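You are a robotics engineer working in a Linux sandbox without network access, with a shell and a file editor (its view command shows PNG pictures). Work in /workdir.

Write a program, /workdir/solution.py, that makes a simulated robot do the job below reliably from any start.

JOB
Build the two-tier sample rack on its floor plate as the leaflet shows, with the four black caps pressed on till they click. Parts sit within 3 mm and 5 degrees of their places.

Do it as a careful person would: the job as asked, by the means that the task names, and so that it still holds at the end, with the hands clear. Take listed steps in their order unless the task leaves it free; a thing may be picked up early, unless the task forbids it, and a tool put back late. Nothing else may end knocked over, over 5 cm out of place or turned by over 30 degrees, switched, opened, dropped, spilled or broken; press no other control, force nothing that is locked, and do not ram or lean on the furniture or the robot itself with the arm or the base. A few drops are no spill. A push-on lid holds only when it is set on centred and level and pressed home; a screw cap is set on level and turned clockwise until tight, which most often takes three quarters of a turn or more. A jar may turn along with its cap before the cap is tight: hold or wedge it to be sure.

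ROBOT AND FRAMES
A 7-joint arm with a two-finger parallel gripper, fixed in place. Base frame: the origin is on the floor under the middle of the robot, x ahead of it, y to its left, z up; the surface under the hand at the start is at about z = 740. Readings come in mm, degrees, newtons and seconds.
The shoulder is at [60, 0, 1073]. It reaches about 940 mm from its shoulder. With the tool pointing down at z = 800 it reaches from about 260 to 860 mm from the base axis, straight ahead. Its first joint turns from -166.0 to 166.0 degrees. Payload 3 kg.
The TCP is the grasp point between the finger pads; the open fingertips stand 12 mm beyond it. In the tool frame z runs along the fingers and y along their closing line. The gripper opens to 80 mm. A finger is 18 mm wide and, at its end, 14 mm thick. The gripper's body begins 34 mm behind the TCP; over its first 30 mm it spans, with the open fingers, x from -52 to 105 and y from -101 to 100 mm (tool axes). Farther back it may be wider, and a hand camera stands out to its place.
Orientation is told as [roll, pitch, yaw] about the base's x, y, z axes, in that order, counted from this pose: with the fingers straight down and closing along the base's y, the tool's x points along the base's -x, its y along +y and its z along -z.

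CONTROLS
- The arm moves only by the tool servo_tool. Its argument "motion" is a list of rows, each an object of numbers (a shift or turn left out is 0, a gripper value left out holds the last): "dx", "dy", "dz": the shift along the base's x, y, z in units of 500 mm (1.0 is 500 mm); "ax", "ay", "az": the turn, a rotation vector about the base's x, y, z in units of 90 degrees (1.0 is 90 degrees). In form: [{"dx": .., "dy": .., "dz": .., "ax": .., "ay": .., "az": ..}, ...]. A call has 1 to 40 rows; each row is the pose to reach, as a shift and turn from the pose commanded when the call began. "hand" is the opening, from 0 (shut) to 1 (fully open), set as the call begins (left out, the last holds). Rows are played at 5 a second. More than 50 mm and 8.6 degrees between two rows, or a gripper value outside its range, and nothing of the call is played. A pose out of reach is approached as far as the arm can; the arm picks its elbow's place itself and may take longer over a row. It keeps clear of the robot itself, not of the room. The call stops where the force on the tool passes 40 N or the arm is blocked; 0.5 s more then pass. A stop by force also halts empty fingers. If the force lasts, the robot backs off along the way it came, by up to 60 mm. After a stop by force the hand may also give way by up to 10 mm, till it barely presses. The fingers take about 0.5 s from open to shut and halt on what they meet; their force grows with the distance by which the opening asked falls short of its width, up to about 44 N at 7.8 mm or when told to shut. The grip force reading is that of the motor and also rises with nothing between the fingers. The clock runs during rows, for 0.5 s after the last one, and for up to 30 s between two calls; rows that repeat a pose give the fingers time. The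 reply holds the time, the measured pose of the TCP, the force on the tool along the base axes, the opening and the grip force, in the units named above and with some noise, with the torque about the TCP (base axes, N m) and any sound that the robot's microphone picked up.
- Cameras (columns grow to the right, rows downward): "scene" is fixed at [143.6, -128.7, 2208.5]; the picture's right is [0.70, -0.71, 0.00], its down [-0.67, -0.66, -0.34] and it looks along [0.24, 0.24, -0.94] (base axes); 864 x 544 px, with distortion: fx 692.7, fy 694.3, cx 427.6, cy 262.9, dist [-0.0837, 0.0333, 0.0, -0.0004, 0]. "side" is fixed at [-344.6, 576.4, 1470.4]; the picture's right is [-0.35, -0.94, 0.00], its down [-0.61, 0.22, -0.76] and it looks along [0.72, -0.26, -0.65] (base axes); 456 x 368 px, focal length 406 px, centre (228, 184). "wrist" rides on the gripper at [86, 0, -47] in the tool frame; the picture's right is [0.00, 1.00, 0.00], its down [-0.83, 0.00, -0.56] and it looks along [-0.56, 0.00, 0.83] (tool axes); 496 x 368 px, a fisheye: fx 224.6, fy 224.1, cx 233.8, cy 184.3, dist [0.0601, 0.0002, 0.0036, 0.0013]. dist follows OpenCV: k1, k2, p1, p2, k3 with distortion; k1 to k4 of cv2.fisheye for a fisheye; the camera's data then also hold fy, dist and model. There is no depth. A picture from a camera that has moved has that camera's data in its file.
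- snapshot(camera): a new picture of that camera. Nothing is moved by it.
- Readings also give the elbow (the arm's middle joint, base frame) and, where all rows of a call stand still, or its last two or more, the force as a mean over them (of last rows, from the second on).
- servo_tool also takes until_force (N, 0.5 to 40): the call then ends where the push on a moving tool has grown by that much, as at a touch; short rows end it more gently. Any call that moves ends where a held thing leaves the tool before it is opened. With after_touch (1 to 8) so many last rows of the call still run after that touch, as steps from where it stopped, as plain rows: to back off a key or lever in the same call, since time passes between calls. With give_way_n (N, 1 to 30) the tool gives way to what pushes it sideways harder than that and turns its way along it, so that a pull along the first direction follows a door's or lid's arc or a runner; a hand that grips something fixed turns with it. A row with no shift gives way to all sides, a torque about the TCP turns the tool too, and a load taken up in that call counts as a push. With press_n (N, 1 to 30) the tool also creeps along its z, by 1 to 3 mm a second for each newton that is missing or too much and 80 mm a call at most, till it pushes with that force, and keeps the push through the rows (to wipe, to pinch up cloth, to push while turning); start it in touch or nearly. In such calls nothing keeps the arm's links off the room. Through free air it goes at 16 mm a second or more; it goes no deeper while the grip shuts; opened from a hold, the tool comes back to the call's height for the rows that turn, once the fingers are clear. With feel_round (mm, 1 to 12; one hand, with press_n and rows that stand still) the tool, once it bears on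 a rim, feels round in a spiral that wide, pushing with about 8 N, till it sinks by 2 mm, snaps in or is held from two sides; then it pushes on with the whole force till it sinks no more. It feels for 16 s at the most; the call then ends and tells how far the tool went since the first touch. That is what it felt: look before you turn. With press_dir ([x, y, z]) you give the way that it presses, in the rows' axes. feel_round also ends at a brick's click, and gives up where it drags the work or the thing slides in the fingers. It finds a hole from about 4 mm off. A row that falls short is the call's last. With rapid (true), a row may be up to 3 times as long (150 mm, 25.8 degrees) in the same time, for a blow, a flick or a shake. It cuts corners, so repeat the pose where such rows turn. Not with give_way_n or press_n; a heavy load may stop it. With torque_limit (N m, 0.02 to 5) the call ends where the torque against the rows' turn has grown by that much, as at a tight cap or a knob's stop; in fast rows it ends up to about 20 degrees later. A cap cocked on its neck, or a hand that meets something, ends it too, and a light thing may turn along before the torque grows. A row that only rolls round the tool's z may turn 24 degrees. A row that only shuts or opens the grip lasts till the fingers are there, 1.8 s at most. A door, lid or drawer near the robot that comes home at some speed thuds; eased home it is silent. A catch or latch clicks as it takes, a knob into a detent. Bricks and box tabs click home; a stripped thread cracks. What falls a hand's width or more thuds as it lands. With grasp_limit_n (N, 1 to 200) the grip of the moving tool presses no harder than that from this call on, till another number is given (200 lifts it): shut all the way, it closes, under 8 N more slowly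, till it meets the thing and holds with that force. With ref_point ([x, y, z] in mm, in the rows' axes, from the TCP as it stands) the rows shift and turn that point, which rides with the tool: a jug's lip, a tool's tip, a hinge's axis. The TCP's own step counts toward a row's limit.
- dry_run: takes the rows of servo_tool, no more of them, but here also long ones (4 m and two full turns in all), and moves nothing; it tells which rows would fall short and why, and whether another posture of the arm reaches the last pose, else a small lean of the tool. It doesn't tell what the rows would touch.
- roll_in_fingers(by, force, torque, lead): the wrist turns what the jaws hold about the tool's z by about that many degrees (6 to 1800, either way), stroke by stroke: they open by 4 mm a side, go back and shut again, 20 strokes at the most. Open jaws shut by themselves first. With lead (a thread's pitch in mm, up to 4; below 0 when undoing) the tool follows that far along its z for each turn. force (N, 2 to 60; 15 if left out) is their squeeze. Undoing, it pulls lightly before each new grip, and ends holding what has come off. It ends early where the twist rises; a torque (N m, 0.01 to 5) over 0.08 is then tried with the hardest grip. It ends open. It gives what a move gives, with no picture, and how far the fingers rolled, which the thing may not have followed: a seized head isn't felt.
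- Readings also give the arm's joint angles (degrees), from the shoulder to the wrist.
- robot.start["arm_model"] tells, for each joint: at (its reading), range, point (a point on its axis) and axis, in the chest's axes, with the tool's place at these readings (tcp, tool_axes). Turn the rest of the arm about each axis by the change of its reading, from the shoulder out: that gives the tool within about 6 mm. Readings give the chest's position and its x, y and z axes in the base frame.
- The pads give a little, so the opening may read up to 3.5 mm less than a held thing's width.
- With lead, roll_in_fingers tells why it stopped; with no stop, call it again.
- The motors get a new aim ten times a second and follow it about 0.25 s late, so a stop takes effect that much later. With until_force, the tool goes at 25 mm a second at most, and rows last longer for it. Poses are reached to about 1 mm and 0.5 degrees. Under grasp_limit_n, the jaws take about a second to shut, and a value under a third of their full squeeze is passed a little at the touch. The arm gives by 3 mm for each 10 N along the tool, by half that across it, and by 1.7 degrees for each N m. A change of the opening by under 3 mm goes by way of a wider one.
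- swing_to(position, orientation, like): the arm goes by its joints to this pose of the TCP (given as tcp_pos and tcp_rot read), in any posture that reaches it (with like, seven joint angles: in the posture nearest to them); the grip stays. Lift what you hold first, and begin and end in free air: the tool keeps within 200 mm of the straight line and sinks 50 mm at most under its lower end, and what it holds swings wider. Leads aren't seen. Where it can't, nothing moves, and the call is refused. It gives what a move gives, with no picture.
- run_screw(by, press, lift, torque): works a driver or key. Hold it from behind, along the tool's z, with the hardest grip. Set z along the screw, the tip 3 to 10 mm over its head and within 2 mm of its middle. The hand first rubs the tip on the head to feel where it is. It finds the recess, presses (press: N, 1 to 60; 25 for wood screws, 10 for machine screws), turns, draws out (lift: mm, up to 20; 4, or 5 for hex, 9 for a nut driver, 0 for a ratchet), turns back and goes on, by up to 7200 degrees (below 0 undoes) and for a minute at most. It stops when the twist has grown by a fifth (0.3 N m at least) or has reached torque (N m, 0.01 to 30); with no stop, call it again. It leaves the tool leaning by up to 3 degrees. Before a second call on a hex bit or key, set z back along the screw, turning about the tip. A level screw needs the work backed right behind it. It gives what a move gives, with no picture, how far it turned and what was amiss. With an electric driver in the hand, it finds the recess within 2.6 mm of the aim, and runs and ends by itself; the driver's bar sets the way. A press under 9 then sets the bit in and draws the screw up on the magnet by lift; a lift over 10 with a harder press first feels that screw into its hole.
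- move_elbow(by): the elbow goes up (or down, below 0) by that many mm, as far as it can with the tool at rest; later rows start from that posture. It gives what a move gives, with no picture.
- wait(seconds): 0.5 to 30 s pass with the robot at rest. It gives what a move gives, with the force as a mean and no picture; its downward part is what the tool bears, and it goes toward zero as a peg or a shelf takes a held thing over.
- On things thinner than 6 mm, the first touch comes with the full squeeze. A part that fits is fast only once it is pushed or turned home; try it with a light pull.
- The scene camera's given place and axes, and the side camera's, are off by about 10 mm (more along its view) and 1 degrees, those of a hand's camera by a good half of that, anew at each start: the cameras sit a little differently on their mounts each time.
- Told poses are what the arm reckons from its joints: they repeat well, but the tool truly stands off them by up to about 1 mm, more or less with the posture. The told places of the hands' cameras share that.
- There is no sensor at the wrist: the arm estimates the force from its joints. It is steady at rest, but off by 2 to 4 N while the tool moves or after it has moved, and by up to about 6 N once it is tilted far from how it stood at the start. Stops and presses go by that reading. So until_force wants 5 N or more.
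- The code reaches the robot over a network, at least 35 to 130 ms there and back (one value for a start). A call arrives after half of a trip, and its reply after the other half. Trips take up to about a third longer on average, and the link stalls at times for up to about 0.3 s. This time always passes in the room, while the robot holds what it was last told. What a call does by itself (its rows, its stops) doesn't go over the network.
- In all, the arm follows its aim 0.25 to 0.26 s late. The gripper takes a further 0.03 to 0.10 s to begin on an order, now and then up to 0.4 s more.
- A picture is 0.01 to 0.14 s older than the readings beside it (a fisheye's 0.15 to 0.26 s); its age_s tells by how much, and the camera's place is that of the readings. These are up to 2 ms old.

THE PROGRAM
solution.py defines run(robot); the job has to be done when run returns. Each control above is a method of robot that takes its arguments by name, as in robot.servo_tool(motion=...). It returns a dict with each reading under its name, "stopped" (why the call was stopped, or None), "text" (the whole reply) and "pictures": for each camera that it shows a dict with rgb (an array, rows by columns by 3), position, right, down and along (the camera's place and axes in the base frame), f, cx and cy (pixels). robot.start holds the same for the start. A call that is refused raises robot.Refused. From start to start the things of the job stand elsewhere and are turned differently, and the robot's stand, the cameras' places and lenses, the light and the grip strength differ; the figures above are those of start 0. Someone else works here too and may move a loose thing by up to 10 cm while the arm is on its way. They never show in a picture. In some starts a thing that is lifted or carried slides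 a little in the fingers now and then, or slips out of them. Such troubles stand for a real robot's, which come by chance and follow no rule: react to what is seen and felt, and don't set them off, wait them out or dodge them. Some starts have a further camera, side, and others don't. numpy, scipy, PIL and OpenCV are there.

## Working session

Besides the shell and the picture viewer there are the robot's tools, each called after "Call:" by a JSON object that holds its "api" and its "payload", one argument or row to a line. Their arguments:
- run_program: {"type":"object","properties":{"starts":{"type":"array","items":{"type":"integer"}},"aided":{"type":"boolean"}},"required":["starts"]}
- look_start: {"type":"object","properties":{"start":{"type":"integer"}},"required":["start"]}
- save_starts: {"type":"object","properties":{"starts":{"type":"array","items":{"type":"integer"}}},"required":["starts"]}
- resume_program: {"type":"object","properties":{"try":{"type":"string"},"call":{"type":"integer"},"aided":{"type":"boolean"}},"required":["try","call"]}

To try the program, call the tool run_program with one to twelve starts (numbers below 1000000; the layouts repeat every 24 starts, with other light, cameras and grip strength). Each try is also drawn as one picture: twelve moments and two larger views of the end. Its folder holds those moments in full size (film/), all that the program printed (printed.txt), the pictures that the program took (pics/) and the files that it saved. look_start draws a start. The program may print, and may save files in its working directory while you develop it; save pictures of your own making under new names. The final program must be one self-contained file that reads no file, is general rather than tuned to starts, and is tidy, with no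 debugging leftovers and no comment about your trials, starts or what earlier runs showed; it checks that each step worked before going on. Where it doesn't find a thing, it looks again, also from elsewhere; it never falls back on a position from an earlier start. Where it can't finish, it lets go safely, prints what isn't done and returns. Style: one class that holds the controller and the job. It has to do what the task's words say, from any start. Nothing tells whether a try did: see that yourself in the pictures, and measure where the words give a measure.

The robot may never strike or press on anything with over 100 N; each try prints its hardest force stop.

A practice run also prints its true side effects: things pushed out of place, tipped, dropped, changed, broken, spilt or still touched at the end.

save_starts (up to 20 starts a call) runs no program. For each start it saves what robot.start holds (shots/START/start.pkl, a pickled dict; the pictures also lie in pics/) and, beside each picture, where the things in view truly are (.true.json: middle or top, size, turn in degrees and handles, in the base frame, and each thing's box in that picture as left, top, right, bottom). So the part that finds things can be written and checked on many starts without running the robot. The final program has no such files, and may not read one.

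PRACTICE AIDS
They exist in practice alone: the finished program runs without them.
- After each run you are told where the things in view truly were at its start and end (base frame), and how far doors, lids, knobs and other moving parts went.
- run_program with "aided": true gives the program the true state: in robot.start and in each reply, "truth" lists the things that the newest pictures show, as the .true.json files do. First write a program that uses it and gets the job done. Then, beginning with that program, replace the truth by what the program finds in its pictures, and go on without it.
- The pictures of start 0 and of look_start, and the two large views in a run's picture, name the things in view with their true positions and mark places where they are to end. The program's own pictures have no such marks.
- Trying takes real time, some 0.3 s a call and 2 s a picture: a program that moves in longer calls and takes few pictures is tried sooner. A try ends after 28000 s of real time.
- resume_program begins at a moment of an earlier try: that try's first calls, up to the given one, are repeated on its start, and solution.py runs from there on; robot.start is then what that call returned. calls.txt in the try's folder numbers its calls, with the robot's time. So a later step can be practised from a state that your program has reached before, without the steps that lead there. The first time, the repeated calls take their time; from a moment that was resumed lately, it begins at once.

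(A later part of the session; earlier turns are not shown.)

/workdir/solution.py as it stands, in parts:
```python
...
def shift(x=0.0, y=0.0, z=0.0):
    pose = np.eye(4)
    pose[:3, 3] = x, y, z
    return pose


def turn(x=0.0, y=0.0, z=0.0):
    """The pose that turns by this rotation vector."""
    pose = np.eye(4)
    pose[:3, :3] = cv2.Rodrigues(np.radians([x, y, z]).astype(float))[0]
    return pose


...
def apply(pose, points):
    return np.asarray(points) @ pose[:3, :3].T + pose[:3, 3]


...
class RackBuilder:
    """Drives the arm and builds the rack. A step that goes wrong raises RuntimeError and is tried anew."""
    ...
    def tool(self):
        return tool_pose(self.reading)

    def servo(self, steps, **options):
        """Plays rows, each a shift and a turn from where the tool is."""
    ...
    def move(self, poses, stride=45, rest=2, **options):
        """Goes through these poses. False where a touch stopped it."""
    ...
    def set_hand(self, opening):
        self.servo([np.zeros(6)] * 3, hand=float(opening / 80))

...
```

View /workdir/v/a.png

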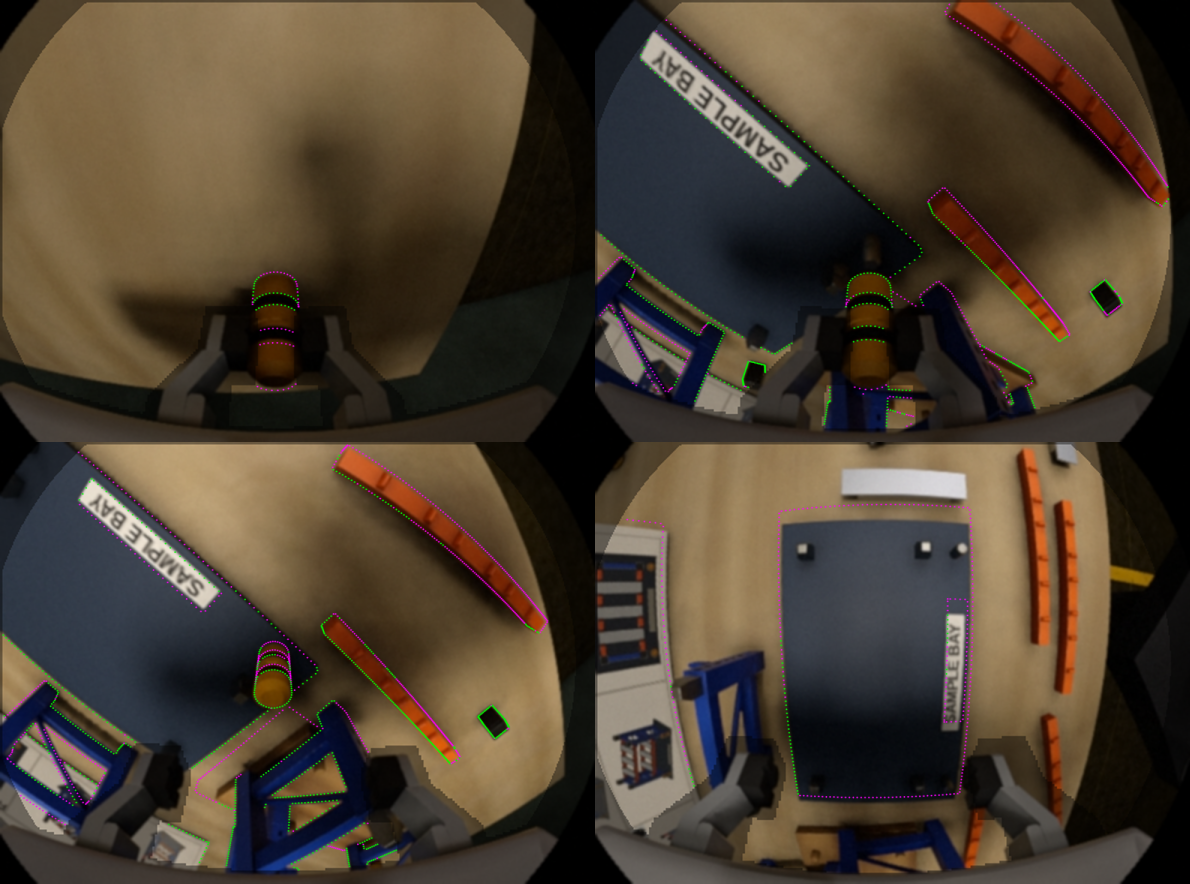

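```bash
cd /workdir && grep -n snapshot runs/008_start1/calls.txt | sed -n 21p; cat > x5.py <<'E'
def run(robot):
    import time
    r=robot.wait(seconds=.5);r['pictures']=robot.snapshot(camera='wrist')['pictures'];robot.start=r
    b=RackBuilder(robot);P=shift(381.5,452,740)@turn(0,0,-45);R=b.tool.copy();R[:3,3]=0
    b.set_hand(0)
    for name,p in (('plate',(0,0,8)),('bench',(-20,-110,0)),('bollard',(-110,-70,54)),('spigot',(110,60,28)),('pin',(110,-70,33))):
        T=shift(*apply(P,p))@shift(0,0,12)@R
        b.move([shift(0,0,80)@T,shift(0,0,10)@T]);b.move([shift(0,0,-5)@T],1,0,until_force=5)
        o=[(b.reading['tcp_pos'][2],b.reading['contact_force'][2])]
        for f in (8,30):
            t=time.time();b.servo([np.zeros(6)]*10,press_n=f);o.append((b.reading['tcp_pos'][2],b.reading['contact_force'][2],[l for l in b.reading['text'].split('\n') if 'click' in l]))
        print(name,o,time.time()-t);b.move([shift(0,0,80)@T])
    t=time.time();robot.snapshot(camera='wrist');print(time.time()-t)
E
cat src/*.py x5.py > solution.py
```

```text
52:52 125.1 s snapshot
```

Call:
{"api": "resume_program", "payload": {
  "try": "008_start1",
  "call": 52
}}

```text
start 1: the program ran to its end; ended at 185 s after 29 calls; force stops 0; side effects: none; picture: runs/009_start1/film.png
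truly, at the start (base frame, mm): rack floor plate middle [382.0, 453.0, 756.0], turned -45.0 degrees; end frame middle [445.0, 566.0, 800.0], turned 44.0 degrees; end frame middle [272.0, 711.0, 808.0], turned 151.0 degrees; rack beam middle [145.0, 524.0, 751.0], turned -43.0 degrees; rack beam middle [362.0, 251.0, 751.0], turned -42.0 degrees; deck bar middle [535.0, 244.0, 748.0], turned 165.0 degrees; deck bar middle [645.0, 176.0, 748.0], turned -34.0 degrees; deck bar middle [487.0, 310.0, 748.0], turned -45.0 degrees; end frame middle [231.0, 571.0, 808.0], turned 134.0 degrees; end frame middle [112.0, 739.0, 815.0], turned -41.0 degrees; rack beam middle [129.0, 401.0, 751.0], turned 154.0 degrees; rack beam middle [300.0, 259.0, 751.0], turned -44.0 degrees; deck bar middle [771.0, 153.0, 748.0], turned -2.0 degrees; deck bar middle [438.0, 107.0, 748.0], turned 44.0 degrees; deck bar middle [684.0, 34.0, 748.0], turned -83.0 degrees; guard bollard middle [-99.0, 701.0, 763.0], turned 166.0 degrees
truly, at the end (base frame, mm): rack floor plate middle [382.0, 452.0, 756.0], turned -45.0 degrees; end frame middle [445.0, 566.0, 800.0], turned 44.0 degrees; end frame middle [272.0, 711.0, 808.0], turned 151.0 degrees; rack beam middle [145.0, 524.0, 751.0], turned -43.0 degrees; rack beam middle [362.0, 251.0, 751.0], turned -42.0 degrees; deck bar middle [535.0, 244.0, 748.0], turned 165.0 degrees; deck bar middle [645.0, 176.0, 748.0], turned -34.0 degrees; deck bar middle [487.0, 310.0, 748.0], turned -45.0 degrees; end frame middle [231.0, 571.0, 808.0], turned 134.0 degrees; end frame middle [112.0, 739.0, 815.0], turned -41.0 degrees; rack beam middle [129.0, 401.0, 751.0], turned 154.0 degrees; rack beam middle [300.0, 259.0, 751.0], turned -44.0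 degrees; deck bar middle [771.0, 153.0, 748.0], turned -2.0 degrees; deck bar middle [438.0, 107.0, 748.0], turned 44.0 degrees; deck bar middle [684.0, 34.0, 748.0], turned -83.0 degrees; guard bollard middle [254.0, 480.0, 774.0], turned 132.0 degrees
plate [(764.3, 0.3), (764.2, 9.5, []), (764.1, 30.8, [])] 3.066833019256592
bench [(753.1, 2.1), (753.1, 6.6, []), (753.0, 30.6, [])] 1.2463884353637695
bollard [(810.2, 0.0), (810.0, 8.1, []), (810.0, 28.7, [])] 1.7505407333374023
spigot [(784.0, 0.0), (784.0, 8.4, []), (783.9, 30.2, [])] 2.014600992202759
pin [(785.9, 1.1), (785.9, 6.1, []), (785.8, 31.2, [])] 2.2739789485931396
0.7538695335388184
```

Call:
{"api": "run_program", "payload": {
  "starts": [0]
}}

```text
start 0: the program ran to its end; ended at 1017 s after 527 calls; force stops 2, the hardest at 57 N; side effects: sr cap0 is still touched; picture: runs/010_start0/film.png
truly, at the start (base frame, mm): rack floor plate middle [526.0, 314.0, 756.0], turned -51.0 degrees; end frame middle [389.0, 481.0, 815.0], turned -45.0 degrees; end frame middle [345.0, 525.0, 815.0], turned -45.0 degrees; rack beam middle [341.0, 284.0, 751.0], turned -35.0 degrees; rack beam middle [507.0, 115.0, 751.0], turned -35.0 degrees; deck bar middle [779.0, 253.0, 748.0], turned 76.0 degrees; deck bar middle [746.0, 133.0, 748.0], turned -128.0 degrees; deck bar middle [693.0, -84.0, 748.0], turned -28.0 degrees; end frame middle [156.0, 388.0, 800.0], turned 56.0 degrees; end frame middle [354.0, 649.0, 808.0], turned 126.0 degrees; rack beam middle [312.0, 241.0, 751.0], turned -44.0 degrees; rack beam middle [484.0, 33.0, 751.0], turned -47.0 degrees; deck bar middle [737.0, -168.0, 748.0], turned -31.0 degrees; deck bar middle [668.0, 32.0, 748.0], turned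 172.0 degrees; deck bar middle [874.0, 0.0, 748.0], turned -176.0 degrees; guard bollard middle [546.0, 475.0, 763.0], turned -49.0 degrees
truly, at the end (base frame, mm): rack floor plate middle [526.0, 314.0, 756.0], turned -51.0 degrees; end frame middle [469.0, 401.0, 811.0], turned -51.0 degrees; end frame middle [599.0, 239.0, 811.0], turned 129.0 degrees; rack beam middle [496.0, 288.0, 830.0], turned -51.0 degrees; rack beam middle [573.0, 351.0, 830.0], turned -51.0 degrees; deck bar middle [534.0, 321.0, 831.0], turned 129.0 degrees; deck bar middle [498.0, 366.0, 831.0], turned -51.0 degrees; deck bar middle [533.0, 320.0, 854.0], turned -51.0 degrees; end frame middle [731.0, -24.0, 800.0], turned 94.0 degrees; end frame middle [468.0, 401.0, 911.0], turned -51.0 degrees; rack beam middle [574.0, 353.0, 853.0], turned -52.0 degrees; rack beam middle [494.0, 288.0, 853.0], turned -51.0 degrees; deck bar middle [499.0, 366.0, 854.0], turned -51.0 degrees; deck bar middle [572.0, 276.0, 831.0], turned 129.0 degrees; deck bar middle [579.0, 262.0, 859.0], turned 125.0 degrees; guard bollard middle [402.0, 355.0, 774.0], turned -17.0 degrees
Trying again: the hand met something beside a beam.
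Trying again: a beam does not sit in its place.
Trying again: a beam does not sit in its place.
Trying again: a cap does not sit in its place.
Trying again: a cap does not sit in its place.
Trying again: the hand was stopped on its way.
Trying again: the hand was stopped on its way.
Not done: cap
```

```bash
cd /workdir; cat runs/010_start0/log.txt | grep -v "entry off\|width" | cut -c1-150 | sed 's/, /,/g; s/-0\.0\b/0/g; s/\.0\b//g' | head -150
```

```text
#0 #1 #2 #3 #4 #5 #6 #7 #8 #9 #10 #11 #12 #13 #14 #15   48 mount [7.4,-6.2,-5] [-0.5,-0.5,0.1] plate [525.2,314.4,740] -51.04
  48 missing {}
  48 PICK bollard [679.4,44.5,774,0,0,-7.5] grasp [0,0,34] open 38 cost 0.14
#16   81 refit bollard [544.5,475,740] by 0.9 q 0.44
#17   89 in hand by [-0.5,0.2,0] [0,-0.1,0] q 0.44
#18   94 in hand by [0.9,-0.1,-0.1] [0,-2.4,0] q 0.88
  94 rack by [0.4,-0.1,0] -0.09 q 0.79
#19   95 in hand by [0,0.1,-0.3] [0,-0.2,0] q 0.86
  95 rack by [-0.1,0.7,0] 0.22 q 0.75
 102 seat [-0.2,-0.1,1.1] [-0.6,-0.8,2.2]
#20  107 PLACED bollard [-1,-0.6,0.5] [-0.2,-1.8,0.1] q 0.64
 107 PICK bollard [501.6,68,774,0,0,-68.7] grasp [0,0,34] open 30 cost 1.36
#21  126 refit bollard [247.5,465.2,740] by 0.29 q 0.49
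#22  134 in hand by [-0.7,0,0] [0,0,0] q 0.37
#23  139 in hand by [0,0.3,-0.2] [0,-2.5,0] q 0.77
 139 rack by [0.7,-0.2,0] -0.19 q 0.79
#24  140 in hand by [0.5,0.1,0.2] [0,-0.1,0] q 0.79
 140 rack by [-1.1,0.1,0] 0.1 q 0.87
 147 seat [0.5,0.3,0.3] [-1.7,0.6,6.8]
#25  154 PLACED bollard [-0.4,-0.6,0.4] [-0.5,-1.8,0.1] q 0.59
 154 PICK frame [583.5,56.4,844,0,0,-11.4] grasp [0,0,89] open 30 cost 0.06
#26  163 refit frame [383.5,485.5,755] by 0.59 q 0.91
#27  169 in hand by [0.4,0.4,0] [0,0.2,0.2] q 0.71
#28  173 in hand by [-0.8,-0.2,-0.1] [0,0.7,-0.1] q 0.62
 173 rack by [0.1,-1.3,0] -0.02 q 0.78
 180 seat [0,0.3,0.3] [2.8,2.9,2.9]
#29  185 PLACED frame [-0.6,0.4,0.9] [0.2,-0.2,-0.1] q 0.67
 185 PICK frame [598.8,62.2,844,0,0,162.7] grasp [0,0,89] open 30 cost 0.2
#30  196 refit frame [340,529.6,755] by 0.3 q 0.75
#31  202 in hand by [0.5,0.3,0] [-0.1,-0.1,0.4] q 0.66
#32  211 in hand by [-0.2,0.1,-0.4] [0.2,-0.1,-0.1] q 0.66
 211 rack by [0.2,1.6,0] -0.56 q 0.85
 217 seat [-0.1,-0.1,0.2] [-1.6,-0.5,3.9]
#33  223 PLACED frame [-0.2,0,0.5] [0,0.1,0.4] q 0.78
 223 PICK beam [501.6,9.2,755,0,0,135.8] grasp [-60,0,15] open 30 cost 0.77
#34  228 refit beam [505.7,115.3,740] by 0.72 q 0.94
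#35  234 in hand by [0.2,0.4,0] [0,0.1,0.2] q 0.9
#36  238 in hand by [0.3,0,-0.1] [0,-1,-0.1] q 0.92
 238 rack by [0.1,-1.5,0] 0.52 q 0.76
 247 seat [0.2,-0.1,0.7] [-2.1,-0.8,3.7]
#37  252 PLACED beam [0.2,0.3,0.6] [0.7,-0.4,0.3] q 0.78
 252 PICK beam [394.3,51.2,755,0,0,93.6] grasp [-40,0,15] open 22 cost 0.82
#38  256 refit beam [340.4,283.9,740] by 0.74 q 0.97
#39  264 in hand by [-2.8,0.3,0] [0,0.1,0] q 0.88
#40  268 in hand by [0.2,0.1,-0.2] [0,-0.1,0.1] q 0.96
 268 rack by [0,0.3,0] 0.15 q 0.83
 276 seat [-0.3,0,0.2] [-1.6,-1.4,4.4]
#41  282 PLACED beam [0.6,0,-0.7] [-0.6,0.7,-0.1] q 0.93
 282 PICK bar [761.1,19.4,754.5,0,0,-33.7] grasp [0,0,14.5] open 44 cost 0.24
#42  288 refit bar [777.9,253.3,740] by 0.32 q 0.98
#43  296 in hand by [-0.9,0.3,0] [0,-0.2,0.2] q 0.63
#44  301 in hand by [0.7,0,-0.3] [0,0.2,0] q 0.74
 301 rack by [0,0.2,0] -0.06 q 0.71
 308 seat [-0.2,0.1,0.2] [0.8,-0.4,5.7]
#45  313 PLACED bar [-0.4,0,1.1] [1.4,0.2,0.3] q 0.87
 313 PICK bar [697.8,11,754.5,0,0,-48.7] grasp [0,0,14.5] open 44 cost 0.32
#46  317 refit bar [745.1,133.3,740] by 0.41 q 0.97
#47  323 in hand by [-0.7,0.1,0] [0,-0.2,-0.2] q 0.67
#48  328 in hand by [-0.1,0.1,-2.4] [0,-3,0.1] q 0.62
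 328 rack by [0,-0.2,0] 0 q 0.8
#49  329 in hand by [2.2,0.4,0.8] [0,1.2,0.1] q 0.66
 329 rack by [-0.4,0.1,0] 0.01 q 0.79
 336 seat [-0.3,0.3,2.1] [1,-0.5,1.2]
#50  341 PLACED bar [-0.1,1.2,0.7] [0,0,0] q 0.87
 341 PICK bar [608.4,3,754.5,0,0,78.8] grasp [0,0,14.5] open 44 cost 0.33
#51  344 refit bar [667.3,30.8,740] by 0.86 q 0.98
#52  350 in hand by [1.2,0.2,0] [0,-0.1,0.2] q 0.68
#53  355 in hand by [-0.8,-0.3,-2.1] [0,-2.9,-0.1] q 0.62
 355 rack by [0,0,0] 0.07 q 0.71
#54  356 in hand by [0.5,0.2,1.4] [0,2.2,0] q 0.66
 356 rack by [-0.1,0.5,0] 0.03 q 0.69
#55  358 in hand by [0,0,0] [0,-0.1,0] q 0.67
 358 rack by [-0.1,-0.1,0] -0.09 q 0.7
 364 seat [0.8,0.6,0.5] [0.8,-1.8,5]
#56  369 PLACED bar [0.6,1.7,1.2] [0.9,0.5,0.1] q 0.93
 369 PICK frame [712.3,65,837.7,4.5,6.9,151.2] grasp [0,0,89] open 30 cost 0.51
#57  377 refit frame [350.1,638.5,749.6] by 1.41 q 0.7
#58  383 in hand by [-0.4,0.7,0] [-0.1,0,-0.1] q 0.57
#59  391 in hand by [0.3,-0.3,-0.1] [-0.3,0.2,0] q 0.72
 391 rack by [0.6,-0.6,0] 0 q 0.73
 398 seat [-0.7,0.1,0.8] [2.2,0.3,-3]
#60  403 PLACED frame [-0.2,-0.3,-0.8] [-0.5,-0.2,-0.4] q 0.8
 403 PICK frame [392.9,76.6,829,0,0,-110.6] grasp [0,0,89] open 30 cost 0.55
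#61  407 refit frame [151.8,382.3,740] by 0.63 q 0.64
#62  413 in hand by [0.1,0.2,0] [0.1,0.1,-0.1] q 0.57
#63  419 in hand by [0.2,0,-0.3] [-0.1,-0.1,0.2] q 0.76
 419 rack by [-0.3,0.4,0] -0.05 q 0.74
 426 seat [-0.3,-0.4,0.2] [-1.7,-0.9,2.5]
#64  432 PLACED frame [-0.9,-0.6,0.2] [0,0.4,0.3] q 0.81
 432 PICK beam [348.6,40.5,761,0,0,95] grasp [-20,0,21] open 30 cost 0.37
#65  436 refit beam [311.3,240.4,740] by 0.74 q 0.98
 440 TROUBLE the hand met something beside a beam
#66 #67 #68 #69 #70  461 rack by [0.9,-0.3,0] -0.11 q 0.72
 461 refit beam [311.3,240.4,740] by 0 q 0
 461 found beam [380.7,215.2,740] 0
 461 missing {}
 461 PICK beam [391.2,31,761,0,0,105.9] grasp [20,0,21] open 30 cost 0.38
#71  469 refit beam [380.6,215,740] by 0.34 q 0.94
#72  475 in hand by [0,0.6,0] [0.1,-0.2,0] q 0.95
#73  479 in hand by [-0.4,-0.1,-0.4] [0,-0.4,-0.1] q 0.92
 479 rack by [-0.1,-0.2,0] 0.19 q 0.77
 488 seat [0.3,0.4,0.2] [0.3,-1.1,5.6]
#74  493 PLACED beam [0,0.6,-0.2] [0.2,0.5,0.1] q 0.93
 493 PICK beam [437.9,2.4,761,0,0,130.7] grasp [-20,0,21] open 30 cost 0.41
#75  497 refit beam [483.5,33,740] by 0.48 q 0.98
#76  503 in hand by [0,0.6,0] [0,-0.1,0.3] q 0.94
#77  508 in hand by [0.3,0.2,-2.2] [-0.2,0.5,0.1] q 0.79
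 508 rack by [0.1,0,0] -0.04 q 0.74
 516 seat [-0.4,0,1.9] [-1,-0.7,0]
#78  522 PLACED beam [0.2,1.4,2.4] [4.6,-1.2,0.4] q 0.66
 522 TROUBLE a beam does not sit in its place
#79 #80 #81 #82 #83  542 rack by [-0.1,0.7,0] -0.02 q 0.73
 542 missing {}
 542 aside beam [734,90.5,740] 19.98
 542 PICK beam [525.5,31.5,940.6,-0.3,2.7,97.7] grasp [-20,0,21] open 30 cost 0.46
#84  549 refit beam [494.2,289,919.8] by 0.77 q 0.8
#85  555 in hand by [-1.4,0.7,0] [0.1,-0.2,0] q 0.88
#86  560 in hand by [1.7,-0.2,0.6] [0.1,-0.3,-0.1] q 0.96
 565 set down at 0.06 [0.6,0.9,-1]
 568 PICK beam [668,6.3,761,0,0,53.7] grasp [-20,0,21] open 30 cost 0.42
#87  570 refit beam [735,90.2,740] by 1.75 q 0.92
#88  576 in hand by [0.3,0.4,0] [0.1,-0.1,0.2] q 0.9
#89  581 in hand by [0.8,0.3,-1.7] [-0.1,0.4,0.1] q 0.84
 581 rack by [0.3,-0.4,0] -0.1 q 0.75
#90  583 in hand by [-0.6,-0.1,1.1] [0.1,-0.8,-0.2] q 0.88
 583 rack by [-0.3,0.1,0] 0.05 q 0.65
 591 seat [0.3,0,1] [0,0.2,5.6]
#91  597 PLACED beam [0.7,1.6,2.1] [3.1,-2.5,0.8] q 0.7
 597 TROUBLE a beam does not sit in its place
#92 #93 #94 #95 #96  618 rack by [0,0.4,0] 0.07 q 0.73
 618 missing {}
 618 aside beam [734,90.5,740] 19.99
 618 PICK beam [525,31.5,940.5,-0.1,2.3,97.8] grasp [-20,0,21] open 30 cost 0.45
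#97  625 refit beam [494.4,288.8,919.5] by 0.54 q 0.8
#98  631 in hand by [-1.1,0.8,0] [0,-0.1,0.3] q 0.86
#99  636 in hand by [1.2,-0.3,-0.3] [0.1,0.2,-0.1] q 0.95
 641 set down at 0.55 [-1.6,-0.4,-0.6]
 645 PICK beam [668,6.3,761,0,0,53.7] grasp [-20,0,21] open 30 cost 0.42
#100  646 refit beam [734.7,90.5,740] by 0.83 q 0.86
#101  652 in hand by [0.2,0.2,0] [0.2,0,0.3] q 0.89
#102  658 in hand by [0.7,0.5,-1.7] [0,0.1,0.1] q 0.88
 658 rack by [0.1,-0.6,0] -0.14 q 0.72
 666 seat [0.2,0.1,1.6] [0.2,0.4,1.5]
#103  671 PLACED beam [0,1.2,1.5] [3.1,-0.4,0.4] q 0.71
 671 PICK bar [637.9,-7.6,754.5,0,0,69.6] grasp [0,0,14.5] open 44 cost 0.22
#104  675 refit bar [692,-83.8,740] by 0.4 q 0.98
#105  681 in hand by [1.5,0.6,0] [0,0.1,0.2] q 0.71
#106  686 in hand by [-1.1,-0.4,-0.3] [-0.1,0,0] q 0.63
 686 rack by [-0.4,0.4,0] 0.19 q 0.75
 693 seat [0.2,-0.2,0.1] [-2.8,-0.3,6.1]
```

```bash
cd /workdir && cat build.sh && wc -l src/*.py
```

```text
#!/bin/bash
# build.sh -> dev build; build.sh final -> strips DEV lines
cd /workdir; cat src/*.py > solution.py
if [ "$1" = final ]; then python3 - <<'P'
import re
s=''.join(l for l in open('solution.py') if not l.rstrip().endswith('# DEV'))
s=s.replace('      RackBuilder(robot).build()','    RackBuilder(robot).build()')
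s=re.sub(r'\n{4,}','\n\n\n',s);s=re.sub(r'\n\n\n(    \S)',r'\n\n\1',s).rstrip()+'\n'
open('solution.py','w').write(s)
P
fi
python3 -m py_compile solution.py && wc -l solution.py
  149 src/a_geom.py
   92 src/b_parts.py
   62 src/c_view.py
   34 src/d_colour.py
  126 src/e_fit.py
  264 src/f_find.py
  225 src/g_plan.py
  466 src/h_job.py
   13 src/i_dev.py
 1431 total
```

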